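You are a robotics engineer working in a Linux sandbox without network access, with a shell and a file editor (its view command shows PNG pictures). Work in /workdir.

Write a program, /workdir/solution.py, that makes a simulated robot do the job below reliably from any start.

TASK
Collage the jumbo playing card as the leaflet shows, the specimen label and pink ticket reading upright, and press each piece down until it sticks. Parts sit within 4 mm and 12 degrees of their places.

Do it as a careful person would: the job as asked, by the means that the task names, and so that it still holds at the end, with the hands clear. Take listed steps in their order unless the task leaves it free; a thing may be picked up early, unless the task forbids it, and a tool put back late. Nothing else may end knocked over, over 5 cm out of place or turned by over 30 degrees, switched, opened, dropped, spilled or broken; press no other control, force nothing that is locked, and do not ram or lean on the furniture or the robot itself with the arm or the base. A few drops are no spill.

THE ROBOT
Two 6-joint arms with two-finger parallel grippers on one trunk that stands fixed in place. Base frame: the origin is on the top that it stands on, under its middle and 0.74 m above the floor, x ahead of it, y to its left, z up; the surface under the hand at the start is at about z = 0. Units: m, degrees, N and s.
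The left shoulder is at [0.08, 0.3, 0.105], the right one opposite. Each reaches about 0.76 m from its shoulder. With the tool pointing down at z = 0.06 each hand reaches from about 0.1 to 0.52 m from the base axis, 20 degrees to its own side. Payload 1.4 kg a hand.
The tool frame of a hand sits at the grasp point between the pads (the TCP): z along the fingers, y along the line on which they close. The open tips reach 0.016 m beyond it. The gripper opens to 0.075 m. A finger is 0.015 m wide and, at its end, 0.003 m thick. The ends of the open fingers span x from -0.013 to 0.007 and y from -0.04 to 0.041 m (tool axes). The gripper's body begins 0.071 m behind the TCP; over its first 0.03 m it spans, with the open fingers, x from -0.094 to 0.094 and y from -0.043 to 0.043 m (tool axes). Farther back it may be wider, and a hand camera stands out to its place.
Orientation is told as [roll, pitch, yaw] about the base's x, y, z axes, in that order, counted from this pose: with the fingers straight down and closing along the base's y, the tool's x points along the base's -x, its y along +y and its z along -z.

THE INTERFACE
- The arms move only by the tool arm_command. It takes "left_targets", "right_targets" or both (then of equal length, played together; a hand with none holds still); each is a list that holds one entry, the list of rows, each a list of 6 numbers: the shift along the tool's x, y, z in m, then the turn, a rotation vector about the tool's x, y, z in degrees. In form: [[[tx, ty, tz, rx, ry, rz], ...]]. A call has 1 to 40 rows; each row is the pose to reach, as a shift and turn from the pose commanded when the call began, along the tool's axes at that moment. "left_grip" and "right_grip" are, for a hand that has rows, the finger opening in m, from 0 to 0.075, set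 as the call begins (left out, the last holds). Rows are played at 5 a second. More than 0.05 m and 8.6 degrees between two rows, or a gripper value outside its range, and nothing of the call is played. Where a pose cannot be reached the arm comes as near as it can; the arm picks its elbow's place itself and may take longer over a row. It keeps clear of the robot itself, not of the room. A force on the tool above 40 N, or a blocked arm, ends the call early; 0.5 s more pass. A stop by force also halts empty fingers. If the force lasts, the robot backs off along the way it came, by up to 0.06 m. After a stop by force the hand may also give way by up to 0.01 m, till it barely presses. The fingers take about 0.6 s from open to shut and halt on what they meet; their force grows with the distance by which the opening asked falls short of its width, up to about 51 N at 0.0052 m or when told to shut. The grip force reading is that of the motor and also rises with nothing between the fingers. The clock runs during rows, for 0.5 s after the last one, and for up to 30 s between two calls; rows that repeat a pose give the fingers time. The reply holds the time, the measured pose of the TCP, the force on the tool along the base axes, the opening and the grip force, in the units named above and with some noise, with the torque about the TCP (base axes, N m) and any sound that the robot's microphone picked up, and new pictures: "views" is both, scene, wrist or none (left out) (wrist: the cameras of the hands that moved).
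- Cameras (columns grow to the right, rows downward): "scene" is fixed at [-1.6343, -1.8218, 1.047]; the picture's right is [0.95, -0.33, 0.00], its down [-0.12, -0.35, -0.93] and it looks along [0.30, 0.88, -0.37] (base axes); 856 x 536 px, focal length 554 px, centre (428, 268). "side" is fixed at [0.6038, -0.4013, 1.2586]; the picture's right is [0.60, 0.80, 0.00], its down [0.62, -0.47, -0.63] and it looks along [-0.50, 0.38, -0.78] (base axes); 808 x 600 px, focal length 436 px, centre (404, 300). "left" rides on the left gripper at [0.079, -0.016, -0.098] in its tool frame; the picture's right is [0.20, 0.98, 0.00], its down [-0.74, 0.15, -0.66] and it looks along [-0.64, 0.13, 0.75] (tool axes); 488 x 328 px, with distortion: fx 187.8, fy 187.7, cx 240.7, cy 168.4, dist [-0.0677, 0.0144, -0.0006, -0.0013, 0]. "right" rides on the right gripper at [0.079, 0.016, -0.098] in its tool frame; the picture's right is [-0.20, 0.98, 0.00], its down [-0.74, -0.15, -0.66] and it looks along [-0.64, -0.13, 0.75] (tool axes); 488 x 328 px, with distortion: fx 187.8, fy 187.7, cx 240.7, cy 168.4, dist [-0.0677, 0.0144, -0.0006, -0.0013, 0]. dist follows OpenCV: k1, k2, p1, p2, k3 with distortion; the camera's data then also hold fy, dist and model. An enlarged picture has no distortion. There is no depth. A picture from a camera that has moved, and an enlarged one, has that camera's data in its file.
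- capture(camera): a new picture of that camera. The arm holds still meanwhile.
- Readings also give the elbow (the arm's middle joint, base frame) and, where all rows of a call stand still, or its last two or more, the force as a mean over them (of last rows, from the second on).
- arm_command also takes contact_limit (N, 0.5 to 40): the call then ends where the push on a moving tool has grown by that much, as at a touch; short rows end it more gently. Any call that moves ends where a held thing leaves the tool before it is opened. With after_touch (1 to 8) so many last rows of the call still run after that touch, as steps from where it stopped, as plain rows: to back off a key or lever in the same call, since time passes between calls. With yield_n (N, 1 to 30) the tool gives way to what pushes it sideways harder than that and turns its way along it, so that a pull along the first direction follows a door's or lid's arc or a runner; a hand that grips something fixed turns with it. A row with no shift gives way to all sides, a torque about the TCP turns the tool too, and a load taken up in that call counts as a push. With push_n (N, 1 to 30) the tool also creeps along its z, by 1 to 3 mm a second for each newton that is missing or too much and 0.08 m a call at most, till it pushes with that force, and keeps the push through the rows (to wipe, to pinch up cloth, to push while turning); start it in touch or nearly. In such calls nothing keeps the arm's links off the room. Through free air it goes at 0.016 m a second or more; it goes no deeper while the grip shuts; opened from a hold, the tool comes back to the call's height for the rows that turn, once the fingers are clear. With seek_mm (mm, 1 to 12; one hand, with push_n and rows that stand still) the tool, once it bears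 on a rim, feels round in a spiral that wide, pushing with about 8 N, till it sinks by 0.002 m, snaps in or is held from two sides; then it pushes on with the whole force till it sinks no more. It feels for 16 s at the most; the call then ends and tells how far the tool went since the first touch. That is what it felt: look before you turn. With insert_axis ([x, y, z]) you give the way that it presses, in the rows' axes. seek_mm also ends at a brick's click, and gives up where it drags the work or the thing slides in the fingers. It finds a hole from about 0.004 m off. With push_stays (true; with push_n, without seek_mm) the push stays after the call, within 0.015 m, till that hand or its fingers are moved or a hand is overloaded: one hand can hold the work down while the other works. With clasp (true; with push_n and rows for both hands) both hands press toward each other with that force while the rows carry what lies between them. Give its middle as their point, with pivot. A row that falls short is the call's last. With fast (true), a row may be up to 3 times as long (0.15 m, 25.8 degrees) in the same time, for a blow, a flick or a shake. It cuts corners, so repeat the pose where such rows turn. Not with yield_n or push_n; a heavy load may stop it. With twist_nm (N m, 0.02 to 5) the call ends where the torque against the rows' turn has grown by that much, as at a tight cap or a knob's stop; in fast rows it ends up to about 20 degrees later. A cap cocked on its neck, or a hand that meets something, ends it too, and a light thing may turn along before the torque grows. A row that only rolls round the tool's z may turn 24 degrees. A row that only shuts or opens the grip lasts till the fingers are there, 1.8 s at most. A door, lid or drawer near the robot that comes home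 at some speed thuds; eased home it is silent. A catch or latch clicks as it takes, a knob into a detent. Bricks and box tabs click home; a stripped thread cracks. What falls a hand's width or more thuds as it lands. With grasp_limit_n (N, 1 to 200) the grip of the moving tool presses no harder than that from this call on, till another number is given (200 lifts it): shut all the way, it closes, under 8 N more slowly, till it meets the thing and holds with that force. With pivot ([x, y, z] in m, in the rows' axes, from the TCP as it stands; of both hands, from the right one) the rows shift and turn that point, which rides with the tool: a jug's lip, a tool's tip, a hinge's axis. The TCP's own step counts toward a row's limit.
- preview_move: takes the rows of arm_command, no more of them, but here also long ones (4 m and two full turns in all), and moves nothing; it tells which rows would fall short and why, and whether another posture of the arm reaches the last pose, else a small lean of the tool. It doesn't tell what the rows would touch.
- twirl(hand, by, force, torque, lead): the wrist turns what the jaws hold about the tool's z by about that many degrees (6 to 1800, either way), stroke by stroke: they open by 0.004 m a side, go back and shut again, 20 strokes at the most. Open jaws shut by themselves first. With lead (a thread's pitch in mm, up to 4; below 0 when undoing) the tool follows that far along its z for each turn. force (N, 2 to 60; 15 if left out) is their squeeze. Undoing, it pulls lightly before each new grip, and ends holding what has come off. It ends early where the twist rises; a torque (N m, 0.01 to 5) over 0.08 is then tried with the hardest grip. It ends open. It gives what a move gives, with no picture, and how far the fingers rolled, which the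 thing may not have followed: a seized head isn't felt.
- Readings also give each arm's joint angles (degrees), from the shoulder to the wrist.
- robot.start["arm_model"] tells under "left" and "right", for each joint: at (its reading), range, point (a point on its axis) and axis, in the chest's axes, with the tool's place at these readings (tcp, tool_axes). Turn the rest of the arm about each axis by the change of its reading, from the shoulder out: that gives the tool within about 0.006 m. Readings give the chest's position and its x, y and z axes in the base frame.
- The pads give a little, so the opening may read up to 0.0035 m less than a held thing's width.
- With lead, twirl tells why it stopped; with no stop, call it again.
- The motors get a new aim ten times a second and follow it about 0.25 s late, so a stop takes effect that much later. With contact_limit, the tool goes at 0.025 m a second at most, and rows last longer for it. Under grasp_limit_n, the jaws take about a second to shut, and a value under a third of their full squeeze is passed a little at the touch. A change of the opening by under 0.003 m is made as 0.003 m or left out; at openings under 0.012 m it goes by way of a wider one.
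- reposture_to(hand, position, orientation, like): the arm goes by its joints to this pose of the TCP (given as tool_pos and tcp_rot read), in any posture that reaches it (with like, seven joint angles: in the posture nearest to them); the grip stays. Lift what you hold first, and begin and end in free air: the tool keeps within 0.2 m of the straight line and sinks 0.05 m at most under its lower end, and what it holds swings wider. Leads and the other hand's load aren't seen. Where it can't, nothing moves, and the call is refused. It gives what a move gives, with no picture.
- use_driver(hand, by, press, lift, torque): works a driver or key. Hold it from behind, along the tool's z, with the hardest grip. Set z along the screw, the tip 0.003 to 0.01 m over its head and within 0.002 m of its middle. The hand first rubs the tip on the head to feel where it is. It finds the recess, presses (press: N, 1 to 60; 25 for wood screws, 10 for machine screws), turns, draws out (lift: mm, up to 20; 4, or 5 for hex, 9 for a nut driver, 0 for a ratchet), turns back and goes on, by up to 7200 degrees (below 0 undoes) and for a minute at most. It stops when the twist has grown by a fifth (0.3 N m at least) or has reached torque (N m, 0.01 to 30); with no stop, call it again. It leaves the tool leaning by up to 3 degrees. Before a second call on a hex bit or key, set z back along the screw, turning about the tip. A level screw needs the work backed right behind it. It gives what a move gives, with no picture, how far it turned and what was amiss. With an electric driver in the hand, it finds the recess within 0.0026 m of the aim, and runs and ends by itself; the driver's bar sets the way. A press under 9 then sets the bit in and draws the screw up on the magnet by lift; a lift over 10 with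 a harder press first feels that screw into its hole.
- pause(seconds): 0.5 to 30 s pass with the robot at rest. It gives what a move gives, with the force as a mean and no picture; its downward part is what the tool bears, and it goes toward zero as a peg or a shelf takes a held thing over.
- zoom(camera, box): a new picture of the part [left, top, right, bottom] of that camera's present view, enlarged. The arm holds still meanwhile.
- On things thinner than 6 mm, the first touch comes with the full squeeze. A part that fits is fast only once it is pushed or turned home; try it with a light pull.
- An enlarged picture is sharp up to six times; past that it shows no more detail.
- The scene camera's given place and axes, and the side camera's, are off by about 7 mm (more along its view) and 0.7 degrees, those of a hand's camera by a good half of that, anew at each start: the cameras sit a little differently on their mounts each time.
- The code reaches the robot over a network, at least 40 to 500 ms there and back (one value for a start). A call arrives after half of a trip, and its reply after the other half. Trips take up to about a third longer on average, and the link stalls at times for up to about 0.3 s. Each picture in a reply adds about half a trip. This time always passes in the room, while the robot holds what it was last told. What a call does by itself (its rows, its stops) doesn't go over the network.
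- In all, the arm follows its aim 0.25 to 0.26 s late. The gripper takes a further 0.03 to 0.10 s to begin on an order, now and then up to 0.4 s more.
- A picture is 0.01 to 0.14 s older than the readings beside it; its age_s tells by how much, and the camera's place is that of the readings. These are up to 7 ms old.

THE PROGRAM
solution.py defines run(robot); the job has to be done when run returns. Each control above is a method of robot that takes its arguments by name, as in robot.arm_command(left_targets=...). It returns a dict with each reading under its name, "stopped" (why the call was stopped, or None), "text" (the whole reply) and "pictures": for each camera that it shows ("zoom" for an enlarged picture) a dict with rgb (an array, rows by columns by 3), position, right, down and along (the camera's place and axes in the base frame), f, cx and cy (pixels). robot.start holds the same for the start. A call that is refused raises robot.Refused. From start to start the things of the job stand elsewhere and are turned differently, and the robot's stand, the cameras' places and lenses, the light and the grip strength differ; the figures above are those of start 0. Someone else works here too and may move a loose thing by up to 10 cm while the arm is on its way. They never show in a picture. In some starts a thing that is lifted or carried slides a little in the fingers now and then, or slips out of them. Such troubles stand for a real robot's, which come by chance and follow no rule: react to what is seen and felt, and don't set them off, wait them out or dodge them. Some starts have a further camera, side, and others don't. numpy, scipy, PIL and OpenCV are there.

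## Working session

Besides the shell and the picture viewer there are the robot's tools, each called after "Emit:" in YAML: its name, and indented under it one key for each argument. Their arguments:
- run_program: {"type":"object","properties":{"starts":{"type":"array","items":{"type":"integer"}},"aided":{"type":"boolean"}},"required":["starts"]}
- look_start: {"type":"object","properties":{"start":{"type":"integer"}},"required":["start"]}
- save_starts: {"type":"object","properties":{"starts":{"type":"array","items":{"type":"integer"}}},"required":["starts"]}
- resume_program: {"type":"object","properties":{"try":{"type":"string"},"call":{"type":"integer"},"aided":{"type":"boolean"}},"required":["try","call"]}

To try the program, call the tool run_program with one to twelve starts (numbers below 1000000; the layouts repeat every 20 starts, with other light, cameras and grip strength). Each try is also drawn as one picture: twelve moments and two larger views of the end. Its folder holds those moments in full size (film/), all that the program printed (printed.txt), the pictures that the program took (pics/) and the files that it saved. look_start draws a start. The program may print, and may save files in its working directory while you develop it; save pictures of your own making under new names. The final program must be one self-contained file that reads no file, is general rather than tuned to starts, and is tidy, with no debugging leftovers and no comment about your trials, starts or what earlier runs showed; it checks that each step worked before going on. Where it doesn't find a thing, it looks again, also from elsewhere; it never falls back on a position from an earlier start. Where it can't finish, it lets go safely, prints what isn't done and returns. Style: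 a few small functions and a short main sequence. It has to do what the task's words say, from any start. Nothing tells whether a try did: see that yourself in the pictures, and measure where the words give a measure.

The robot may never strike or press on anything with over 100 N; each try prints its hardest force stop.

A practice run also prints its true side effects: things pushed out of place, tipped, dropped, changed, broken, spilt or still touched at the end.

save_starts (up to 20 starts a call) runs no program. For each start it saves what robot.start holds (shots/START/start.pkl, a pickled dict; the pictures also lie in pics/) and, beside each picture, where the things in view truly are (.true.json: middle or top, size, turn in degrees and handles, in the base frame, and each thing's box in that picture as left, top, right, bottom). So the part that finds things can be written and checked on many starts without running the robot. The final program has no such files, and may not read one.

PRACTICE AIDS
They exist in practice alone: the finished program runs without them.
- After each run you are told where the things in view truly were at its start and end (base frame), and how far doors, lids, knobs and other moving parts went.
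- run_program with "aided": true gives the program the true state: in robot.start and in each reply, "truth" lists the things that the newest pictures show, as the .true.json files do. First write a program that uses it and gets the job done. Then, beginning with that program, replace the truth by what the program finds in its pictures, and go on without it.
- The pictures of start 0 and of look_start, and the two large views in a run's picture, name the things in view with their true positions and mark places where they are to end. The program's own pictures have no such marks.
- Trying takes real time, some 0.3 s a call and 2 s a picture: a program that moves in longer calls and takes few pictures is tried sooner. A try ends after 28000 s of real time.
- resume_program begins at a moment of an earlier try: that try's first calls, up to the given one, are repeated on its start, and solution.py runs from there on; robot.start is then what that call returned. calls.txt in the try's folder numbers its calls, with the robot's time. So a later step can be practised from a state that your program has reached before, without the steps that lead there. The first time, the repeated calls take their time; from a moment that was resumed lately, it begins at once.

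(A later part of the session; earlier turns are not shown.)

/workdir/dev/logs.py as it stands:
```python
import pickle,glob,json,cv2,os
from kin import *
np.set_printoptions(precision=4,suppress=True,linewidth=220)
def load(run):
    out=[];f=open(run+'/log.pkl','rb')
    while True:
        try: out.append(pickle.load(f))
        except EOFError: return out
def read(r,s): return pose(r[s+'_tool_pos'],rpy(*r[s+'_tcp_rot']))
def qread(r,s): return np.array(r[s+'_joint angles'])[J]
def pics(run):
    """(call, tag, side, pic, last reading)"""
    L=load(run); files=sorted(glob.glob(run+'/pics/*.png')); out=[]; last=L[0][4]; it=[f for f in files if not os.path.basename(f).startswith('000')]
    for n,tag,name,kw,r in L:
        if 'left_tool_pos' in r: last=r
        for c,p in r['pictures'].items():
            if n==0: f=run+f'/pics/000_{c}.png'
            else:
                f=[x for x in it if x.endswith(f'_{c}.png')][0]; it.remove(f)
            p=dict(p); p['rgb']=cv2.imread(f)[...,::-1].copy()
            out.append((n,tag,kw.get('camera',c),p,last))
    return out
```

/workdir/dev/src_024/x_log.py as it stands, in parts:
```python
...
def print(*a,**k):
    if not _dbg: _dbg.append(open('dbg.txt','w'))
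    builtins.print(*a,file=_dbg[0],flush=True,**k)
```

```bash
cd /workdir; ls runs | tail -15; R=$(ls -d runs/027_start55); ls $R; sed -n 160,176p $R/calls.txt | cut -c1-220; grep -n -A12 "^specimen label left" $R/dbg.txt | head -40 | cut -c1-200; cat dev/ll.py dev/zi.py dev/tr.sh dev/sum.sh; cat src/x_t7.py
```

```text
026_start45
026_start47
026_start50
026_start51
026_start63
027_start41
027_start42
027_start44
027_start48
027_start52
027_start55
027_start56
027_start62
027_start63
027_start83
calls.txt
dbg.txt
film
film.png
log.pkl
pics
printed.txt
solution.py
160 327.2 s arm_command
161 327.6 s zoom
162 330.0 s arm_command
163 332.8 s arm_command
164 333.2 s zoom
165 335.4 s arm_command
166 335.8 s zoom
167 337.9 s arm_command
168 338.2 s zoom
169 341.2 s arm_command
170 343.4 s arm_command
171 345.6 s arm_command
172 347.6 s arm_command
173 348.7 s reposture_to
174 351.0 s arm_command
175 352.6 s arm_command
176 354.3 s arm_command
78:specimen label left [ 0.  0. 90.] call 162
79-   like 0.98   loose [279.5 206.3   8.9] -88.4 tilt 0.1 moved [-0.8 -0.9 -0.3]
80-   like 0.97   loose [279.2 205.7   8.8] -88.5 tilt 0.1 moved [-0.3 -0.6 -0.1]
81-   pick gap [ 1.2 -1.6 -7.7]
82-   like 0.97   loose [279.2 205.7   8.9] -88.5 tilt 0.1 moved [-0.1 -0.1  0. ]
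83-   pick gap [ 0.3 -0.3 -0.5]
84-   grip 33.300000000000004 34.0 13.3
85-CUT stopped in row 5 (left hand): the held thing left the tool; the commanded pose is now the measured one t: 343.4
86-left_tool_pos: [0.28, 0.2061, 0.0577]
87-left_tcp_rot: [-2.5, -0.2, 1.8]
88-left_wrist_force: [0.9, -0.5, 0.2]
89-left_torque: [0.01, 0.02, -0.01]
90-left_width: 0.0234
--
99:specimen label left [0. 0. 0.] call 188
100-   again 0.38 0.36   like 0.38specimen label: it is not where it should be
101-TROUBLE specimen label it is not where it should be call 190
102-  spot specimen label 0.51 0.59 [148.5 266.7  22.3] -81.6 3.7
103-  spot specimen label 0.43 0.27 [144.2 267.3  29.3] 170.7 6.6
104-  spot specimen label 0.43 0.58 [153.2 246.5  10.2] -83.6 1.1
105-  spot specimen label 0.25 0.44 [209.9 239.7   4.6] -88.5 0.9
106-  spot specimen label 0.25 0.43 [210.4 220.1   4.7] -88.0 1.2
107-  spot specimen label 0.24 0.30 [282.4 187.9   6.7] 10.8 0.6
108-  spot specimen label 0.56 0.32 [330.4  94.9  14. ] -178.6 2.1
109-  spot specimen label 0.51 0.21 [354.8  45.2   3.8] 166.7 1.7
110-  spot specimen label 0.49 0.43 [309.7  85.   13.5] 1.8 1.9
111-  spot specimen label 0.24 0.24 [370.6  12.5   7.8] 8.1 0.5
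# ll.py RUN lo hi side : brief list of calls
from logs import *
import sys
np.set_printoptions(precision=1,suppress=True,linewidth=220)
L=load('../runs/'+sys.argv[1]); s=sys.argv[4]
for n,t,nm,k,r in L[int(sys.argv[2]):int(sys.argv[3])]:
    if nm=='zoom' : print(n,'zoom'); continue
    rows=k.get(s+'_targets',[[]])[0]
    print(n,nm[:7],'t%.0f'%r['t'],len(rows),np.array(r[s+'_tool_pos'])*1e3,np.array(r[s+'_tcp_rot']),'F',np.array(r[s+'_wrist_force']),'w%.1f'%(r[s+'_width']*1e3),np.array(r[s+'_joint angles'])[J],r['stopped'] or '',[l for l in r['text'].split('\n') if ':' not in l[:24] or 'sound' in l][:2] or '')
# zi.py RUN call... : picture index of the first zoom at/after each call -> contact sheet
import sys,glob,cv2,numpy as np
from logs import load
ims=[]
for spec in sys.argv[1:]:
    run,calls=spec.split(':'); run=glob.glob('/workdir/runs/%s'%run)[0]; L=load(run); Z=[n for n,t,nm,k,r in L if nm=='zoom']; fs=sorted(glob.glob(run+'/pics/*_zoom.png'),key=lambda f:int(f.split('/')[-1].split('_')[0]))
    for c in calls.split(','):
        i=min(np.searchsorted(Z,int(c)),len(Z)-1); im=cv2.resize(cv2.imread(fs[i]),(488,327)); cv2.putText(im,'%s call %d'%(run.split('/')[-1],Z[i]),(4,14),0,0.5,(0,0,255),1); ims.append(im)
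while len(ims)%3: ims.append(ims[0]*0)
cv2.imwrite('/tmp/a.png',np.vstack([np.hstack(ims[i:i+3]) for i in range(0,len(ims),3)]))
# troubles of runs with this prefix
for r in /workdir/runs/$1_*; do echo "== $(basename $r): $(grep -E '^Not|^All' $r/dbg.txt | cut -c1-60)"; grep -nE "TROUBLE|DROPPED|CUT" $r/dbg.txt | cut -c1-140; done
# brief log of a run
grep -vE "pick gap|loose|spot" $1/dbg.txt | sed -e 's/card moved.*held/held/' -e 's/card moved.*//' | cut -c1-150
def run(robot):
    robot=Log(robot)
    c=Collage(robot)
    arm=c.arms[0]; c.find_card(arm)
    def show(t): print(t,'hand',arm.hand()[:3,3]*1e3,'aim-read',offset(arm.read(),arm.aim)*[1e3,1e3,1e3,57,57,57],arm.adrift)
    g=flat(arm.card[0,3]-0.02,arm.card[1,3]+0.075,0.015)
    travel(arm,g,0); show('above')
    try: arm.play([raised(arm.aim,-h*MM) for h in range(3,60,3)],contact_limit=6)
    except Trouble as e: show('stop '+str(e))
    arm.regain(); show('regained'); print(arm.reply['text'])
    travel(arm,g); print('miss',offset(arm.hand(),g)*[1e3,1e3,1e3,57,57,57]); show('again')
    arm.go(raised(g,0.03))
    try: arm.play([flat(x=0.01*k)@arm.aim for k in range(1,24)])
    except Trouble as e: show('stop '+str(e))
    arm.regain(); show('regained')
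    travel(arm,g); print('miss',offset(arm.hand(),g)*[1e3,1e3,1e3,57,57,57]); show('again')
```

View /workdir/start0/pics/000_left.png

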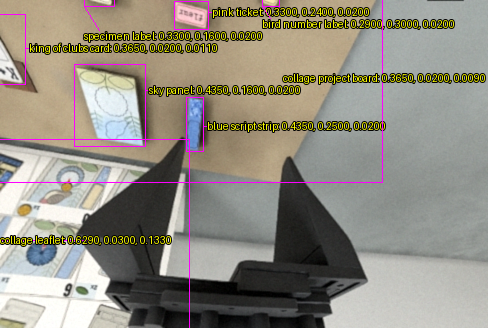

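```bash
cd /workdir/dev; python ll.py 027_start55 165 173 left; python ll.py 027_start62 233 243 left;  python ll.py 027_start63 193 202 left; python - <<'E'
from logs import *
for run,cs in (('027_start55',(169,170)),('027_start62',(237,238,239,240)),('027_start63',(197,198,199,200))):
    L=load('../runs/'+run)
    for c in cs:
        n,t,nm,k,r=L[c]
        print(run,n,nm,r.get('left_width'),r.get('left_gripper_force'),r['text'].split('\n')[0][:150], [l for l in r['text'].split('\n') if 'ound' in l])
E
cat bite.py; cat ../runs/027_start55/printed.txt | head -30
```

```text
165 arm_com t335 5 [277.1 208.1  42.7] [-2.5  0.3  1.6] F [ 0.6 -0.2 -0.8] w54.1 [ 17.6   3.6 120.1  55.7  87.5  19.3]  ["left joints allow a turn about the tool's z of: [150.0, -100.0]"]
166 zoom
167 arm_com t338 4 [278.  206.8  35.2] [-2.5 -0.1  1.8] F [0.5 0.4 0. ] w41.9 [ 17.9   4.1 121.2  53.7  87.7  19.8]  ["left joints allow a turn about the tool's z of: [150.0, -100.0]"]
168 zoom
169 arm_com t341 6 [277.9 206.7  35.2] [-2.4 -0.1  1.7] F [-0.5  0.3  0.9] w33.3 [ 18.    4.1 121.2  53.7  87.7  19.7]  ["left joints allow a turn about the tool's z of: [150.0, -100.0]"]
170 arm_com t343 5 [280.  206.1  57.7] [-2.5 -0.2  1.8] F [ 0.9 -0.5  0.2] w23.4 [ 18.    2.9 117.1  59.   87.7  19.7] stopped in row 5 (left hand): the held thing left the tool; the commanded pose is now the measured one ["left joints allow a turn about the tool's z of: [150.0, -100.0]", 'stopped in row 5 (left hand): the held thing left the tool; the commanded pose is now the measured one']
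171 arm_com t346 6 [278.4 206.3  80.5] [-2.2  0.9  1.7] F [-0.1 -0.4 -2.2] w0.0 [ 18.    2.4 112.5  65.2  87.7  19.7]  ["left joints allow a turn about the tool's z of: [150.0, -100.0]"]
172 arm_com t348 6 [277.5 207.1 110.4] [-2.1  1.   1.8] F [ 1.2  0.8 -1.5] w0.0 [ 17.9   1.4 106.8  72.1  87.7  19.7]  ["left joints allow a turn about the tool's z of: [150.0, -100.0]"]
233 arm_com t424 4 [224.7   9.   48.1] [ -0.8   4.  -91.2] F [ 0.3  0.5 -0.7] w57.0 [ 64.4  27.7  88.4  67.9  91.1 -26.7]  ["left joints allow a turn about the tool's z of: [90.0, -150.0]"]
234 zoom
235 arm_com t426 4 [224.    8.7  41.3] [ -0.6   4.1 -91.5] F [ 0.6 -0.1  0.3] w27.0 [ 64.7  28.   89.6  66.3  91.3 -26.7]  ["left joints allow a turn about the tool's z of: [90.0, -150.0]"]
236 zoom
237 arm_com t429 6 [224.1   8.8  41.3] [ -0.6   4.  -91.4] F [ 1.3 -1.9  0.9] w11.0 [ 64.6  28.   89.6  66.2  91.3 -26.7]  ["left joints allow a turn about the tool's z of: [90.0, -150.0]"]
238 arm_com t430 5 [223.9   9.2  60.2] [ -0.6   4.1 -91.5] F [ 1.1 -1.7  0. ] w11.0 [ 64.6  27.1  86.6  70.2  91.3 -26.8]  ["left joints allow a turn about the tool's z of: [90.0, -150.0]"]
239 arm_com t433 9 [299.9 111.1  57.2] [ -1.2   4.  -83.5] F [-0.5 -0.7 -0.6] w0.0 [ 44.3  19.6  97.9  66.3  91.6 -39.1] stopped in row 8 (left hand): the held thing left the tool; the commanded pose is now the measured one ["left joints allow a turn about the tool's z of: [80.0, -160.0]", 'stopped in row 8 (left hand): the held thing left the tool; the commanded pose is now the measured one']
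240 arm_com t435 6 [298.9 113.   77.9] [ -2.1   5.  -83.5] F [-0.1  0.1 -1.9] w0.0 [ 44.2  19.6  93.5  72.2  91.6 -39.2]  ["left joints allow a turn about the tool's z of: [80.0, -160.0]"]
241 arm_com t437 6 [299.3 112.8 106.9] [ -2.1   5.1 -83.6] F [-0.3  0.2 -3.1] w0.0 [ 44.2  19.   87.5  78.7  91.6 -39.2]  ["left joints allow a turn about the tool's z of: [80.0, -160.0]"]
242 repostu t438 0 [299.8 112.7 121.4] [ -2.1   5.1 -83.6] F [-1.5  1.  -1.7] w0.0 [ 44.1  19.1  84.2  82.   91.6 -39.3]  
193 arm_com t424 4 [258.6 -69.5  40.1] [  1.4  -2.4 -91.7] F [-0.5  0.9 -0.9] w21.4 [ 64.5  41.5  66.9  68.7  90.2 -27.1]  ["left joints allow a turn about the tool's z of: [90.0, -150.0]"]
194 arm_com t426 4 [260.5 -72.8  43.2] [  1.8  -3.2 -91.7] F [ 0.3 -0.8 -0.3] w21.4 [ 64.5  41.5  66.2  68.7  90.1 -27.2]  ["left joints allow a turn about the tool's z of: [90.0, -150.0]"]
195 arm_com t428 4 [259.7 -70.8  41.3] [  1.6  -2.8 -91.7] F [-0.1  1.3 -0.2] w21.4 [ 64.5  41.5  66.6  68.7  90.1 -27.2]  ["left joints allow a turn about the tool's z of: [90.0, -150.0]"]
196 zoom
197 arm_com t431 6 [260.  -70.6  41.4] [  1.5  -2.7 -91.7] F [-1.2  0.9 -0.6] w11.0 [ 64.5  41.5  66.6  68.8  90.1 -27.2]  ["left joints allow a turn about the tool's z of: [90.0, -150.0]"]
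198 arm_com t433 5 [259.9 -70.1  58.9] [  1.6  -2.7 -91.7] F [ 0.1 -0.3 -2.3] w0.0 [ 64.4  41.2  63.1  72.5  90.2 -27.2] stopped in row 3 (left hand): the held thing left the tool; the commanded pose is now the measured one ["left joints allow a turn about the tool's z of: [90.0, -150.0]", 'stopped in row 3 (left hand): the held thing left the tool; the commanded pose is now the measured one']
199 arm_com t435 6 [259.5 -69.1  86.7] [  1.6  -2.7 -91.8] F [-1.7  3.5 -2.1] w0.0 [ 64.4  41.3  56.7  78.9  90.2 -27.3]  ["left joints allow a turn about the tool's z of: [90.0, -150.0]"]
200 arm_com t437 6 [260.5 -71.3 124.3] [  2.2  -3.9 -91.9] F [-2.5  6.2 -2.2] w0.0 [ 64.5  42.6  45.6  87.3  90.2 -27.4]  ["left joints allow a turn about the tool's z of: [90.0, 0.0]"]
201 repostu t439 0 [259.7 -68.7 135.5] [  3.3  -5.7 -91.9] F [ 2.1 -5.2  2.9] w0.0 [ 64.4  39.5  48.2  85.8  90.3 -27.3]  
027_start55 169 arm_command 0.0333 13.3 t: 341.2 []
027_start55 170 arm_command 0.0234 0.0 t: 343.4 []
027_start62 237 arm_command 0.011 10.8 t: 428.8 []
027_start62 238 arm_command 0.011 11.3 t: 430.5 []
027_start62 239 arm_command 0.0 40.6 t: 433.0 []
027_start62 240 arm_command 0.0 40.7 t: 434.9 []
027_start63 197 arm_command 0.011 16.4 t: 431.4 []
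027_start63 198 arm_command 0.0 0.0 t: 433.1 []
027_start63 199 arm_command 0.0 0.0 t: 435.2 []
027_start63 200 arm_command 0.0 0.2 t: 437.4 []
import sys,re,glob,numpy as np,collections
R=collections.defaultdict(list)
for pat,B in (('022',3.5),('025',3.5),('026',3.5),('027',3.2)):
  for f in sorted(glob.glob('/workdir/runs/%s*/dbg.txt'%pat)):
    g=None; cur=None; st=None
    for l in open(f):
        m=re.match(r'(\S.*?) (left|right) \[',l)
        if m and not l.startswith(('mount','card')): cur=(m[1],m[2]); st=None
        m=re.search(r'pick gap \[(.*?)\]',l)
        if m: g=float(m[1].split()[2])
        if re.match(r'\s+grip',l): st=B+g
        m=re.search(r'held \[(.*?)\]',l)
        if st is not None and (m or l.startswith('CUT')):
            R[pat].append((st,float(m[1].split()[2]) if m else np.nan,cur,f.split('/')[-2])); st=None
A=[r for v in R.values() for r in v]; b=np.array([r[:2] for r in A])
print(len(b),'planned bite pct',np.percentile(b[:,0],[0,5,25,50,75,100]).round(1),'seen in hand',np.nanpercentile(b[:,1],[0,1,5,25,50,75,100]).round(1))
print('lost:',[(round(r[0],1),)+r[2]+(r[3],) for r in A if np.isnan(r[1])])
print('held with bite<=2.9:',(b[~np.isnan(b[:,1]),0]<=2.9).sum())
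d=b[:,1]-b[:,0]
print('biggest changes',[(round(d[i],1),)+A[i][2]+(A[i][3],) for i in np.argsort(np.nan_to_num(d))[:10]])
```

```bash
cd /workdir/dev; python bite.py; cat logs.py; ls ../runs | head -80 | tr '\n' ' '; grep -l resume ../runs/*/printed.txt | head; cat ../runs/027_start55/printed.txt | head
```

```text
328 planned bite pct [2.1 2.4 2.9 3.3 3.8 4.9] seen in hand [-1.4  0.1  1.9  2.7  3.2  3.7  4.7]
lost: [(2.3, 'cornflower', 'right', '025_start0'), (2.9, 'white flower', 'right', '025_start0'), (4.0, 'yellow centre', 'right', '025_start0'), (4.7, 'finch', 'right', '026_start50'), (4.4, 'finch', 'right', '026_start51'), (2.7, 'specimen label', 'left', '027_start55'), (2.9, 'leaf', 'left', '027_start62'), (2.2, 'leaf', 'left', '027_start63')]
held with bite<=2.9: 79
biggest changes [(np.float64(-4.2), 'leaf', 'right', '027_start83'), (np.float64(-4.0), 'leaf', 'right', '027_start62'), (np.float64(-3.6), 'leaf', 'right', '026_start43'), (np.float64(-2.4), 'cornflower', 'right', '027_start83'), (np.float64(-2.3), 'lace border', 'left', '026_start47'), (np.float64(-2.2), 'white flower', 'left', '025_start0'), (np.float64(-2.1), 'yellow centre', 'left', '025_start0'), (np.float64(-2.1), 'finch', 'right', '022_start29'), (np.float64(-2.0), 'leaf', 'right', '026_start51'), (np.float64(-2.0), 'script strip', 'left', '026_start47')]
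import pickle,glob,json,cv2,os
from kin import *
np.set_printoptions(precision=4,suppress=True,linewidth=220)
def load(run):
    out=[];f=open(run+'/log.pkl','rb')
    while True:
        try: out.append(pickle.load(f))
        except EOFError: return out
def read(r,s): return pose(r[s+'_tool_pos'],rpy(*r[s+'_tcp_rot']))
def qread(r,s): return np.array(r[s+'_joint angles'])[J]
def pics(run):
    """(call, tag, side, pic, last reading)"""
    L=load(run); files=sorted(glob.glob(run+'/pics/*.png')); out=[]; last=L[0][4]; it=[f for f in files if not os.path.basename(f).startswith('000')]
    for n,tag,name,kw,r in L:
        if 'left_tool_pos' in r: last=r
        for c,p in r['pictures'].items():
            if n==0: f=run+f'/pics/000_{c}.png'
            else:
                f=[x for x in it if x.endswith(f'_{c}.png')][0]; it.remove(f)
            p=dict(p); p['rgb']=cv2.imread(f)[...,::-1].copy()
            out.append((n,tag,kw.get('camera',c),p,last))
    return out
002_start1 003_start14 004_start14 005_start14 006_start11 007_start16 007_start19 008_start4 009_start16 009_start2 010_start16 010_start2 011_start16 011_start2 012_start16 013_start0 013_start10 013_start11 013_start5 014_start0 015_start0 015_start5 016_start0 017_start0 018_start0 019_start0 020_start0 021_start0 021_start12 021_start3 022_start21 022_start23 022_start26 022_start27 022_start28 022_start29 023_start2 024_start0 024_start11 025_start0 025_start11 025_start23 026_start40 026_start42 026_start43 026_start45 026_start47 026_start50 026_start51 026_start63 027_start41 027_start42 027_start44 027_start48 027_start52 027_start55 027_start56 027_start62 027_start63 027_start83 
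```

```bash
cd /workdir; cp solution.py dev/sol_027.py; cp -r src dev/src_027; cat > solution.py <<'E'
import pickle, numpy as np
def load(run):
    out=[];f=open(run+'/log.pkl','rb')
    while True:
        try: out.append(pickle.load(f))
        except EOFError: return out
def run(robot):
    print(list(robot.start.keys()))
    L=load('/workdir/runs/027_start55')
    for n in (169,170):
        _,_,nm,k,r0=L[n]
        r=getattr(robot,nm)(**k)
        print(n,r['t'],r['left_tool_pos'],r['left_width'],r['left_gripper_force'],r['stopped'],'| was',r0['t'],r0['left_tool_pos'],r0['left_width'])
    robot.capture(camera='left')
E
```

```text
(no output)
```

Emit:
resume_program:
  try: "027_start55"
  call: 168

```text
start 55: the program ran to its end; ended at 344 s after 3 calls; force stops 0; side effects: none; picture: runs/028_start55/film.png
truly, at the start (base frame, m): sky panel middle [0.385, 0.21, 0.02], turned -90.0 degrees; blue script strip middle [0.385, 0.3, 0.02], turned -90.0 degrees; lace border middle [0.215, 0.235, 0.02], turned -90.0 degrees; finch cutout middle [0.4, -0.054, 0.02], turned -90.0 degrees; large cornflower middle [0.4, -0.135, 0.02], turned -90.0 degrees; bird number label middle [0.24, 0.35, 0.02], turned 0.0 degrees; small white flower middle [0.31, -0.125, 0.02], turned -90.0 degrees; king of clubs card middle [0.315, 0.07, 0.011], turned -90.0 degrees; collage project board middle [0.315, 0.07, 0.009], turned -90.0 degrees; collage leaflet middle [0.585, 0.07, 0.133], turned -90.0 degrees
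truly, at the end (base frame, m): sky panel middle [0.329, 0.062, 0.014], turned -90.0 degrees; blue script strip middle [0.32, 0.101, 0.014], turned -90.0 degrees; lace border middle [0.261, 0.069, 0.014], turned -90.0 degrees; specimen label middle [0.296, 0.209, 0.012], turned -91.0 degrees; pink ticket middle [0.276, 0.056, 0.014], turned -90.0 degrees; finch cutout middle [0.4, -0.054, 0.02], turned -90.0 degrees; large cornflower middle [0.4, -0.135, 0.02], turned -90.0 degrees; bird number label middle [0.24, 0.35, 0.02], turned 0.0 degrees; small white flower middle [0.31, -0.125, 0.02], turned -90.0 degrees; yellow flower center middle [0.31, -0.19, 0.02], turned -90.0 degrees; king of clubs card middle [0.315, 0.07, 0.011], turned -90.0 degrees; collage project board middle [0.315, 0.07, 0.009], turned -90.0 degrees; collage leaflet middle [0.585, 0.07, 0.133], turned -90.0 degrees
['stopped', 'text', 't', 'left_tool_pos', 'left_tcp_rot', 'left_wrist_force', 'left_torque', 'left_width', 'left_gripper_force', 'left_joint angles', 'left_elbow', 'right_tool_pos', 'right_tcp_rot', 'right_wrist_force', 'right_torque', 'right_width', 'right_gripper_force', 'right_joint angles', 'right_elbow', 'chest position', 'chest axes', '5.95 times; it has an f, cx and cy of its own', 'pictures', 'arm_model']
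169 341.1 [0.2779, 0.2067, 0.0353] 0.0333 13.1 None | was 341.2 [0.2779, 0.2067, 0.0352] 0.0333
170 343.8 [0.28, 0.2063, 0.0577] 0.0154 0.1 stopped in row 5 (left hand): the held thing left the tool; the commanded pose is now the measured one | was 343.4 [0.28, 0.2061, 0.0577] 0.0234
```

```bash
cd /workdir; cat > solution.py <<'E'
import pickle, numpy as np
def load(run):
    out=[];f=open(run+'/log.pkl','rb')
    while True:
        try: out.append(pickle.load(f))
        except EOFError: return out
def run(robot):
    L=load('/workdir/runs/027_start55')
    z0=robot.start['left_tool_pos'][2]; tot=0
    for i in range(6):
        r=robot.arm_command(left_targets=[[[0,0,0.002,0,0,0]]*2]); tot+=0.002
        print(r['left_tool_pos'],r['left_tcp_rot'])
        if r['left_tool_pos'][2]<z0-0.002: break
    for n in (169,170):
        _,_,nm,k,r0=L[n]
        r=getattr(robot,nm)(**k)
        print(n,r['t'],r['left_tool_pos'],r['left_width'],r['left_gripper_force'],r['stopped'],'| was',r0['t'],r0['left_tool_pos'],r0['left_width'])
    robot.zoom(camera='left',box=[150,90,330,210])
    if not r['stopped']:
        r=robot.arm_command(left_targets=[[[0,0,-0.01*k,0,0,0] for k in range(1,4)]+[[0,-0.01*k,-0.03,0,0,0] for k in range(1,8)]])
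        print(r['t'],r['left_tool_pos'],r['left_width'],r['left_gripper_force'],r['stopped'])
    robot.zoom(camera='left',box=[150,90,330,210])
E
```

```text
(no output)
```

Emit:
resume_program:
  try: "027_start55"
  call: 168

```text
start 55: the program ran to its end; ended at 352 s after 9 calls; force stops 0; side effects: cg label is still touched; picture: runs/029_start55/film.png
truly, at the start (base frame, m): sky panel middle [0.385, 0.21, 0.02], turned -90.0 degrees; blue script strip middle [0.385, 0.3, 0.02], turned -90.0 degrees; lace border middle [0.215, 0.235, 0.02], turned -90.0 degrees; finch cutout middle [0.4, -0.054, 0.02], turned -90.0 degrees; large cornflower middle [0.4, -0.135, 0.02], turned -90.0 degrees; bird number label middle [0.24, 0.35, 0.02], turned 0.0 degrees; small white flower middle [0.31, -0.125, 0.02], turned -90.0 degrees; king of clubs card middle [0.315, 0.07, 0.011], turned -90.0 degrees; collage project board middle [0.315, 0.07, 0.009], turned -90.0 degrees; collage leaflet middle [0.585, 0.07, 0.133], turned -90.0 degrees
truly, at the end (base frame, m): sky panel middle [0.329, 0.062, 0.014], turned -90.0 degrees; blue script strip middle [0.32, 0.101, 0.014], turned -90.0 degrees; lace border middle [0.261, 0.069, 0.014], turned -90.0 degrees; specimen label middle [0.279, 0.143, 0.072], turned -90.0 degrees; pink ticket middle [0.276, 0.056, 0.014], turned -90.0 degrees; large cornflower middle [0.4, -0.135, 0.02], turned -90.0 degrees; bird number label middle [0.24, 0.35, 0.02], turned 0.0 degrees; small white flower middle [0.31, -0.125, 0.02], turned -90.0 degrees; yellow flower center middle [0.31, -0.19, 0.02], turned -90.0 degrees; king of clubs card middle [0.315, 0.07, 0.011], turned -90.0 degrees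; collage project board middle [0.315, 0.07, 0.009], turned -90.0 degrees; collage leaflet middle [0.585, 0.07, 0.133], turned -90.0 degrees
[0.2791, 0.2062, 0.0349] [-2.6, -0.4, 1.8]
[0.2804, 0.206, 0.0347] [-2.7, -0.6, 1.8]
[0.2814, 0.2056, 0.0338] [-2.8, -1.0, 1.8]
[0.2809, 0.2057, 0.032] [-2.8, -1.0, 1.8]
169 346.2 [0.2809, 0.2055, 0.0318] 0.0333 13.9 None | was 341.2 [0.2779, 0.2067, 0.0352] 0.0333
170 348.0 [0.2783, 0.2066, 0.0508] 0.0333 13.5 None | was 343.4 [0.28, 0.2061, 0.0577] 0.0234
351.4 [0.2798, 0.1395, 0.0843] 0.0333 13.6 None
```

```bash
cd /workdir; cat > solution.py <<'E'
import pickle, numpy as np
def load(run):
    out=[];f=open(run+'/log.pkl','rb')
    while True:
        try: out.append(pickle.load(f))
        except EOFError: return out
def run(robot):
    L=load('/workdir/runs/027_start55')
    for i in range(2):
        r=robot.arm_command(left_targets=[[[0,0,0.002,0,0,0]]*2])
        print(r['left_tool_pos'],r['left_tcp_rot'])
    for n in (169,170):
        _,_,nm,k,r0=L[n]
        r=getattr(robot,nm)(**k)
        print(n,r['t'],r['left_tool_pos'],r['left_width'],r['left_gripper_force'],r['stopped'],'| was',r0['t'],r0['left_tool_pos'],r0['left_width'])
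        robot.zoom(camera='left',box=[150,90,330,210])
    if not r['stopped']:
        r=robot.arm_command(left_targets=[[[0,0,-0.01*k,0,0,0] for k in range(1,4)]+[[0,-0.01*k,-0.03,0,0,0] for k in range(1,8)]])
        print(r['t'],r['left_tool_pos'],r['left_width'],r['left_gripper_force'],r['stopped'])
    robot.zoom(camera='left',box=[150,90,330,210])
E
```

```text
(no output)
```

Emit:
resume_program:
  try: "027_start55"
  call: 168

```text
start 55: the program ran to its end; ended at 350 s after 8 calls; force stops 0; side effects: cg label is still touched; picture: runs/030_start55/film.png
truly, at the start (base frame, m): sky panel middle [0.385, 0.21, 0.02], turned -90.0 degrees; blue script strip middle [0.385, 0.3, 0.02], turned -90.0 degrees; lace border middle [0.215, 0.235, 0.02], turned -90.0 degrees; finch cutout middle [0.4, -0.054, 0.02], turned -90.0 degrees; large cornflower middle [0.4, -0.135, 0.02], turned -90.0 degrees; bird number label middle [0.24, 0.35, 0.02], turned 0.0 degrees; small white flower middle [0.31, -0.125, 0.02], turned -90.0 degrees; king of clubs card middle [0.315, 0.07, 0.011], turned -90.0 degrees; collage project board middle [0.315, 0.07, 0.009], turned -90.0 degrees; collage leaflet middle [0.585, 0.07, 0.133], turned -90.0 degrees
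truly, at the end (base frame, m): sky panel middle [0.329, 0.062, 0.014], turned -90.0 degrees; blue script strip middle [0.32, 0.101, 0.014], turned -90.0 degrees; lace border middle [0.261, 0.069, 0.014], turned -90.0 degrees; specimen label middle [0.278, 0.145, 0.073], turned -90.0 degrees; pink ticket middle [0.276, 0.056, 0.014], turned -90.0 degrees; large cornflower middle [0.4, -0.135, 0.02], turned -90.0 degrees; bird number label middle [0.24, 0.35, 0.02], turned 0.0 degrees; small white flower middle [0.31, -0.125, 0.02], turned -90.0 degrees; yellow flower center middle [0.31, -0.19, 0.02], turned -90.0 degrees; king of clubs card middle [0.315, 0.07, 0.011], turned -90.0 degrees; collage project board middle [0.315, 0.07, 0.009], turned -90.0 degrees; collage leaflet middle [0.585, 0.07, 0.133], turned -90.0 degrees
[0.2791, 0.2062, 0.0349] [-2.6, -0.4, 1.8]
[0.2804, 0.206, 0.0347] [-2.7, -0.6, 1.8]
169 343.5 [0.2808, 0.2064, 0.0345] 0.0333 14.0 None | was 341.2 [0.2779, 0.2067, 0.0352] 0.0333
170 345.9 [0.279, 0.2064, 0.0545] 0.0333 14.2 None | was 343.4 [0.28, 0.2061, 0.0577] 0.0234
349.3 [0.278, 0.1411, 0.0883] 0.0333 14.0 None
```

```bash
cd /workdir; sed -i 's/\[\[\[0,0,0.002,0,0,0\]\]\*2\]/[[[0,0,0.0,0,0,0]]*2]/' solution.py; grep -n "range(2)" -A2 solution.py
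```

```text
9:    for i in range(2):
10-        r=robot.arm_command(left_targets=[[[0,0,0.0,0,0,0]]*2])
11-        print(r['left_tool_pos'],r['left_tcp_rot'])
```

Emit:
resume_program:
  try: "027_start55"
  call: 168

```text
start 55: the program ran to its end; ended at 350 s after 8 calls; force stops 0; side effects: cg label is still touched; picture: runs/031_start55/film.png
truly, at the start (base frame, m): sky panel middle [0.385, 0.21, 0.02], turned -90.0 degrees; blue script strip middle [0.385, 0.3, 0.02], turned -90.0 degrees; lace border middle [0.215, 0.235, 0.02], turned -90.0 degrees; finch cutout middle [0.4, -0.054, 0.02], turned -90.0 degrees; large cornflower middle [0.4, -0.135, 0.02], turned -90.0 degrees; bird number label middle [0.24, 0.35, 0.02], turned 0.0 degrees; small white flower middle [0.31, -0.125, 0.02], turned -90.0 degrees; king of clubs card middle [0.315, 0.07, 0.011], turned -90.0 degrees; collage project board middle [0.315, 0.07, 0.009], turned -90.0 degrees; collage leaflet middle [0.585, 0.07, 0.133], turned -90.0 degrees
truly, at the end (base frame, m): sky panel middle [0.329, 0.062, 0.014], turned -90.0 degrees; blue script strip middle [0.32, 0.101, 0.014], turned -90.0 degrees; lace border middle [0.261, 0.069, 0.014], turned -90.0 degrees; specimen label middle [0.281, 0.145, 0.077], turned -90.0 degrees; pink ticket middle [0.276, 0.056, 0.014], turned -90.0 degrees; large cornflower middle [0.4, -0.135, 0.02], turned -90.0 degrees; bird number label middle [0.24, 0.35, 0.02], turned 0.0 degrees; small white flower middle [0.31, -0.125, 0.02], turned -90.0 degrees; yellow flower center middle [0.31, -0.19, 0.02], turned -90.0 degrees; king of clubs card middle [0.315, 0.07, 0.011], turned -90.0 degrees; collage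 project board middle [0.315, 0.07, 0.009], turned -90.0 degrees; collage leaflet middle [0.585, 0.07, 0.133], turned -90.0 degrees
[0.2779, 0.2068, 0.0354] [-2.5, -0.1, 1.8]
[0.2779, 0.2068, 0.0354] [-2.5, -0.1, 1.8]
169 343.5 [0.2778, 0.2067, 0.0354] 0.0333 13.5 None | was 341.2 [0.2779, 0.2067, 0.0352] 0.0333
170 345.9 [0.2785, 0.2067, 0.0584] 0.0333 13.7 None | was 343.4 [0.28, 0.2061, 0.0577] 0.0234
349.3 [0.2783, 0.1413, 0.0922] 0.0333 13.1 None
```

```bash
cd /workdir; cat > solution.py <<'E'
import pickle, numpy as np
def load(run):
    out=[];f=open(run+'/log.pkl','rb')
    while True:
        try: out.append(pickle.load(f))
        except EOFError: return out
def run(robot):
    L=load('/workdir/runs/027_start55')
    for n in (167,168,169,170):
        _,_,nm,k,r0=L[n]
        if n==167:
            k['left_targets'][0]=[[r[0],r[1],r[2]+0.005,*r[3:]] for r in k['left_targets'][0]]
        r=getattr(robot,nm)(**k)
        if nm!='zoom': print(n,r['t'],r['left_tool_pos'],r['left_width'],r['left_gripper_force'],r['stopped'],'| was',r0['t'],r0['left_tool_pos'],r0['left_width'])
    robot.zoom(camera='left',box=[150,90,330,210])
E
```

```text
(no output)
```

Emit:
resume_program:
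  try: "027_start55"
  call: 166

```text
start 55: the program ran to its end; ended at 343 s after 5 calls; force stops 0; side effects: cg label is still touched; picture: runs/032_start55/film.png
truly, at the start (base frame, m): sky panel middle [0.385, 0.21, 0.02], turned -90.0 degrees; blue script strip middle [0.385, 0.3, 0.02], turned -90.0 degrees; lace border middle [0.215, 0.235, 0.02], turned -90.0 degrees; finch cutout middle [0.4, -0.054, 0.02], turned -90.0 degrees; large cornflower middle [0.4, -0.135, 0.02], turned -90.0 degrees; bird number label middle [0.24, 0.35, 0.02], turned 0.0 degrees; small white flower middle [0.31, -0.125, 0.02], turned -90.0 degrees; king of clubs card middle [0.315, 0.07, 0.011], turned -90.0 degrees; collage project board middle [0.315, 0.07, 0.009], turned -90.0 degrees; collage leaflet middle [0.585, 0.07, 0.133], turned -90.0 degrees
truly, at the end (base frame, m): sky panel middle [0.329, 0.062, 0.014], turned -90.0 degrees; blue script strip middle [0.32, 0.101, 0.014], turned -90.0 degrees; lace border middle [0.261, 0.069, 0.014], turned -90.0 degrees; specimen label middle [0.282, 0.21, 0.041], turned -90.0 degrees; large cornflower middle [0.4, -0.135, 0.02], turned -90.0 degrees; bird number label middle [0.24, 0.35, 0.02], turned 0.0 degrees; small white flower middle [0.31, -0.125, 0.02], turned -90.0 degrees; yellow flower center middle [0.31, -0.19, 0.02], turned -90.0 degrees; king of clubs card middle [0.315, 0.07, 0.011], turned -90.0 degrees; collage project board middle [0.315, 0.07, 0.009], turned -90.0 degrees; collage leaflet middle [0.585, 0.07, 0.133], turned -90.0 degrees
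167 337.7 [0.2781, 0.2069, 0.0299] 0.0419 0.1 None | was 337.9 [0.278, 0.2068, 0.0352] 0.0419
169 340.8 [0.2781, 0.2066, 0.03] 0.0336 11.3 None | was 341.2 [0.2779, 0.2067, 0.0352] 0.0333
170 342.6 [0.2799, 0.2068, 0.0529] 0.0336 10.3 None | was 343.4 [0.28, 0.2061, 0.0577] 0.0234
```

```bash
cd /workdir; cat > solution.py <<'E'
import pickle, numpy as np
def load(run):
    out=[];f=open(run+'/log.pkl','rb')
    while True:
        try: out.append(pickle.load(f))
        except EOFError: return out
def run(robot):
    t=robot.start['t'] if 't' in robot.start else 0
    run,first,last,extra=CASE
    L=load('/workdir/runs/'+run)
    for n in range(first,last+1):
        _,_,nm,k,r0=L[n]
        if n==first:
            k['left_targets'][0]=[[r[0],r[1],r[2]+extra,*r[3:]] for r in k['left_targets'][0]]
        r=getattr(robot,nm)(**k)
        if nm!='zoom': print(n,r['t'],r['left_tool_pos'],r['left_width'],r['left_gripper_force'],r['stopped'],'| was',r0['t'],r0['left_tool_pos'],r0['left_width'])
        else: box=k['box']; print([x for x in r.get('truth',[]) if 'leaf' in str(x) and 'leaflet' not in str(x)])
    r=robot.zoom(camera='left',box=box); print([x for x in r.get('truth',[]) if 'leaf' in str(x) and 'leaflet' not in str(x)])
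CASE=('027_start62',235,239,0.004)
E
```

```text
(no output)
```

Emit:
resume_program:
  try: "027_start62"
  call: 234
  aided: true

```text
start 62: the program ran to its end; ended at 433 s after 6 calls; force stops 0; side effects: cg leaf0 is still touched; picture: runs/033_start62/film.png
truly, at the start (base frame, m): sky panel middle [0.385, 0.26, 0.02], turned -90.0 degrees; blue script strip middle [0.385, 0.35, 0.02], turned -90.0 degrees; lace border middle [0.215, 0.285, 0.02], turned -90.0 degrees; finch cutout middle [0.4, -0.004, 0.02], turned -90.0 degrees; large cornflower middle [0.4, -0.085, 0.02], turned -90.0 degrees; small white flower middle [0.31, -0.075, 0.02], turned -90.0 degrees; king of clubs card middle [0.315, 0.12, 0.011], turned -90.0 degrees; collage project board middle [0.315, 0.12, 0.009], turned -90.0 degrees; collage leaflet middle [0.581, 0.107, 0.133], turned -89.0 degrees
truly, at the end (base frame, m): sky panel middle [0.329, 0.113, 0.014], turned -90.0 degrees; blue script strip middle [0.321, 0.151, 0.014], turned -90.0 degrees; lace border middle [0.261, 0.121, 0.014], turned -90.0 degrees; pink ticket middle [0.277, 0.106, 0.014], turned -90.0 degrees; finch cutout middle [0.4, -0.004, 0.02], turned -90.0 degrees; large cornflower middle [0.4, -0.085, 0.02], turned -90.0 degrees; leaf cutout middle [0.294, 0.099, 0.038], turned -82.0 degrees; leaf cutout middle [0.293, 0.126, 0.018], turned -98.0 degrees; king of clubs card middle [0.315, 0.12, 0.011], turned -90.0 degrees; collage project board middle [0.315, 0.12, 0.009], turned -90.0 degrees; collage leaflet middle [0.581, 0.107, 0.133], turned -89.0 degrees
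235 426.0 [0.2237, 0.0099, 0.0372] 0.027 0.0 None | was 425.9 [0.224, 0.0087, 0.0413] 0.027
[{'name': 'leaf cutout', 'centre': [0.215, -0.005, 0.02], 'size': [0.025, 0.012, 0.004], 'yaw': -90.0, 'tilt': 0, 'foot_top_z': [0.018, 0.022]}]
237 428.6 [0.2239, 0.0098, 0.0372] 0.0112 11.2 None | was 428.8 [0.2241, 0.0088, 0.0413] 0.011
238 430.2 [0.224, 0.0096, 0.0561] 0.0112 11.4 None | was 430.5 [0.2239, 0.0092, 0.0602] 0.011
239 432.7 [0.2993, 0.1111, 0.0526] 0.0112 11.2 None | was 433.0 [0.2999, 0.1111, 0.0572] 0.0
[{'name': 'leaf cutout', 'centre': [0.294, 0.099, 0.038], 'size': [0.025, 0.012, 0.004], 'yaw': -82.0, 'tilt': 3, 'foot_top_z': [0.035, 0.04]}, {'name': 'leaf cutout', 'centre': [0.293, 0.126, 0.018], 'size': [0.025, 0.012, 0.004], 'yaw': -98.0, 'tilt': 0, 'foot_top_z': [0.016, 0.02]}]
```

```bash
cd /workdir; ls runs/033_start62/pics runs/032_start55/pics; python - <<'E'
import cv2,glob,numpy as np
rows=[]
for run in ('033_start62','032_start55'):
    fs=sorted(glob.glob('runs/%s/pics/*_zoom.png'%run))[-2:]
    rows.append(np.hstack([cv2.resize(cv2.imread(f),(600,402)) for f in fs]))
cv2.imwrite('/tmp/a.png',np.vstack(rows))
E
```

```text
runs/032_start55/pics:
200_zoom.json
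200_zoom.png
202_zoom.json
202_zoom.png
206_zoom.json
206_zoom.png

runs/033_start62/pics:
272_zoom.json
272_zoom.png
274_zoom.json
274_zoom.png
279_zoom.json
279_zoom.png
```

View /tmp/a.png

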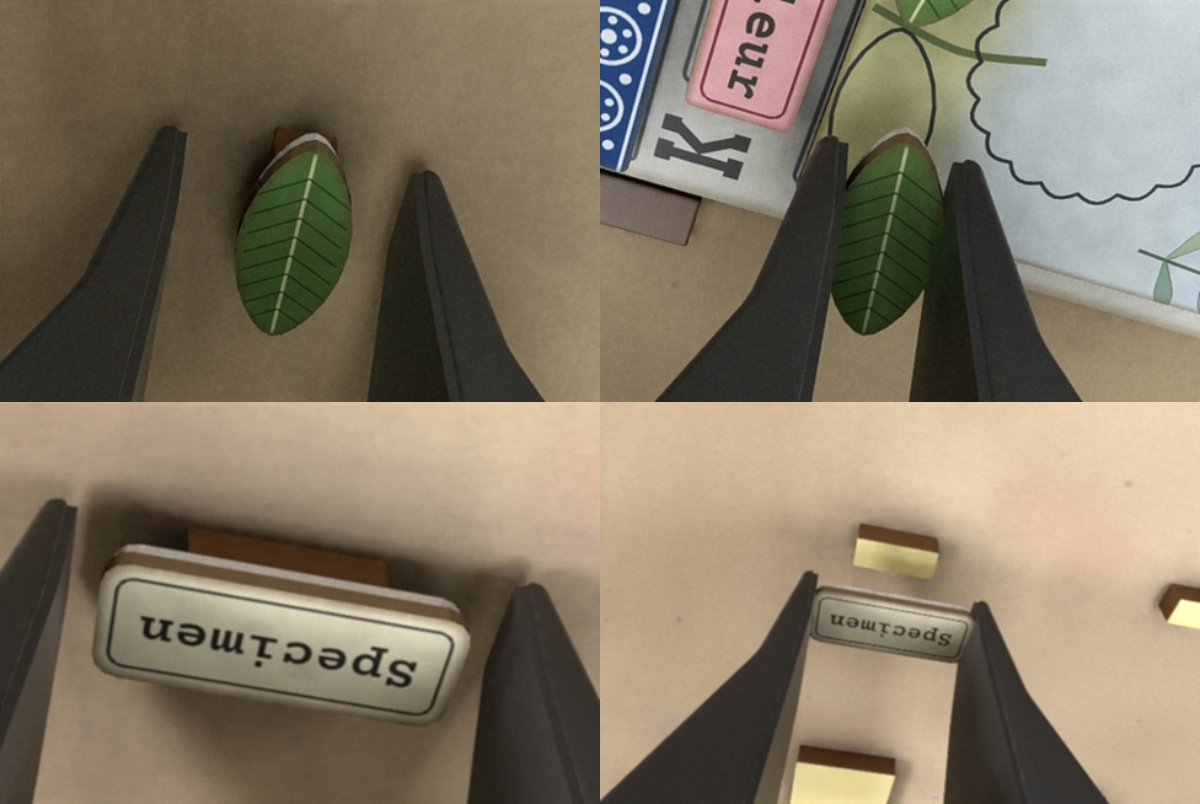

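```bash
cd /workdir; cat > solution.py <<'E'
import pickle, numpy as np
def load(run):
    out=[];f=open(run+'/log.pkl','rb')
    while True:
        try: out.append(pickle.load(f))
        except EOFError: return out
def run(robot):
    run,first,last,extra,wait=CASE
    L=load('/workdir/runs/'+run)
    if wait: robot.pause(seconds=wait)
    for n in range(first,last+1):
        _,_,nm,k,r0=L[n]
        if n==first:
            k['left_targets'][0]=[[r[0],r[1],r[2]+extra,*r[3:]] for r in k['left_targets'][0]]
        r=getattr(robot,nm)(**k)
        if nm!='zoom': print(n,r['t'],r['left_tool_pos'],r['left_width'],r['left_gripper_force'],r['stopped'],'| was',r0['t'],r0['left_tool_pos'],r0['left_width'])
        else: box=k['box']
    r=robot.zoom(camera='left',box=box)
    r=robot.pause(seconds=8); print(r['left_width'],r['stopped'])
    r=robot.zoom(camera='left',box=box)
CASE=('027_start62',235,239,0.0,4)
E
```

```text
(no output)
```

Emit:
resume_program:
  try: "027_start62"
  call: 234

```text
start 62: the program ran to its end; ended at 446 s after 9 calls; force stops 0; side effects: cg leaf0 is still touched; picture: runs/034_start62/film.png
truly, at the start (base frame, m): sky panel middle [0.385, 0.26, 0.02], turned -90.0 degrees; blue script strip middle [0.385, 0.35, 0.02], turned -90.0 degrees; lace border middle [0.215, 0.285, 0.02], turned -90.0 degrees; finch cutout middle [0.4, -0.004, 0.02], turned -90.0 degrees; large cornflower middle [0.4, -0.085, 0.02], turned -90.0 degrees; small white flower middle [0.31, -0.075, 0.02], turned -90.0 degrees; king of clubs card middle [0.315, 0.12, 0.011], turned -90.0 degrees; collage project board middle [0.315, 0.12, 0.009], turned -90.0 degrees; collage leaflet middle [0.581, 0.107, 0.133], turned -89.0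 degrees
truly, at the end (base frame, m): sky panel middle [0.329, 0.113, 0.014], turned -90.0 degrees; lace border middle [0.261, 0.121, 0.014], turned -90.0 degrees; pink ticket middle [0.277, 0.106, 0.014], turned -90.0 degrees; finch cutout middle [0.4, -0.004, 0.02], turned -90.0 degrees; large cornflower middle [0.4, -0.085, 0.02], turned -90.0 degrees; leaf cutout middle [0.293, 0.098, 0.038], turned -82.0 degrees; leaf cutout middle [0.293, 0.126, 0.018], turned -98.0 degrees; wing cutout middle [0.31, -0.005, 0.02], turned -70.0 degrees; king of clubs card middle [0.315, 0.12, 0.011], turned -90.0 degrees; collage project board middle [0.315, 0.12, 0.009], turned -90.0 degrees; collage leaflet middle [0.581, 0.107, 0.133], turned -89.0 degrees
235 430.4 [0.2235, 0.0092, 0.0415] 0.0211 0.0 None | was 425.9 [0.224, 0.0087, 0.0413] 0.027
237 433.3 [0.2237, 0.0094, 0.0417] 0.0108 20.6 None | was 428.8 [0.2241, 0.0088, 0.0413] 0.011
238 434.9 [0.2241, 0.0087, 0.06] 0.0108 20.5 None | was 430.5 [0.2239, 0.0092, 0.0602] 0.011
239 437.4 [0.2993, 0.1106, 0.0566] 0.0108 21.0 None | was 433.0 [0.2999, 0.1111, 0.0572] 0.0
0.0108 None
```

```bash
cd /workdir/dev; grep -h "^finch" ../runs/02[2-7]*/dbg.txt | grep -v ":" | awk '{$NF="";$(NF-1)="";print}' | sort | uniq -c; grep -n "spot leaf\|^leaf\|TROUBLE" ../runs/027_start62/dbg.txt | head -20 | cut -c1-120; python zi.py 027_start55:177,180,183 027_start62:244,247,250
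```

```text
      1 finch left [ 0. 0. -44.]  
      2 finch left [ 0. 0. 136.]  
      4 finch left [ 0. 0. 42.]  
      3 finch left [ 4.4 -11.5 41.8]  
      3 finch left [ 6.6 -17.2 41.6]  
      3 finch right [ -0. -0. -138.]  
      5 finch right [ 0. 0. 136.]  
      9 finch right [ 0. 0. 42.]  
      4 finch right [ 14.2 -5.7 135.4]  
18:  spot leaf 0.96 0.97 [214.7 -61.2   7.4] -89.5 9.1
19:  spot leaf 0.95 0.98 [213.5   9.1   4.7] -87.8 7.0
103:leaf left [0. 0. 0.] call 196
118:leaf left [0. 0. 0.] call 229
133:leaf: stopped in row 8 (left hand): the held thing left the tool; the commanded pose is now the measured one
134:TROUBLE leaf stopped in row 8 (left hand): the held thing left the tool; the commanded pose is now the measured one 
135:  spot leaf 0.34 0.03 [346.  157.3   6.7] 10.1 3.8
136:  spot leaf 0.33 0.07 [337.4 158.9   3.6] -4.2 3.2
137:  spot leaf 0.32 0.97 [296.  136.5   7.1] -98.8 2.8
138:leaf left [0. 0. 0.] call 250
140:TROUBLE leaf it is not where it should be call 252
141:  spot leaf 0.35 0.98 [294.6 135.4   7.5] -98.7 5.6
142:leaf left [0. 0. 0.] call 255
144:TROUBLE leaf it is not where it should be call 257
145:  spot leaf 0.36 0.05 [343.6 161.4   6.1] 178.8 1.3
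146:  spot leaf 0.33 0.92 [294.3 133.3   6.9] -98.5 6.2
147:leaf left [0. 0. 0.] call 261
149:TROUBLE leaf it is not where it should be call 263
150:  spot leaf 0.36 0.06 [343.6 161.4   6.3] -179.8 1.9
151:  spot leaf 0.34 0.98 [294.6 135.8   7.4] -98.7 5.6
```

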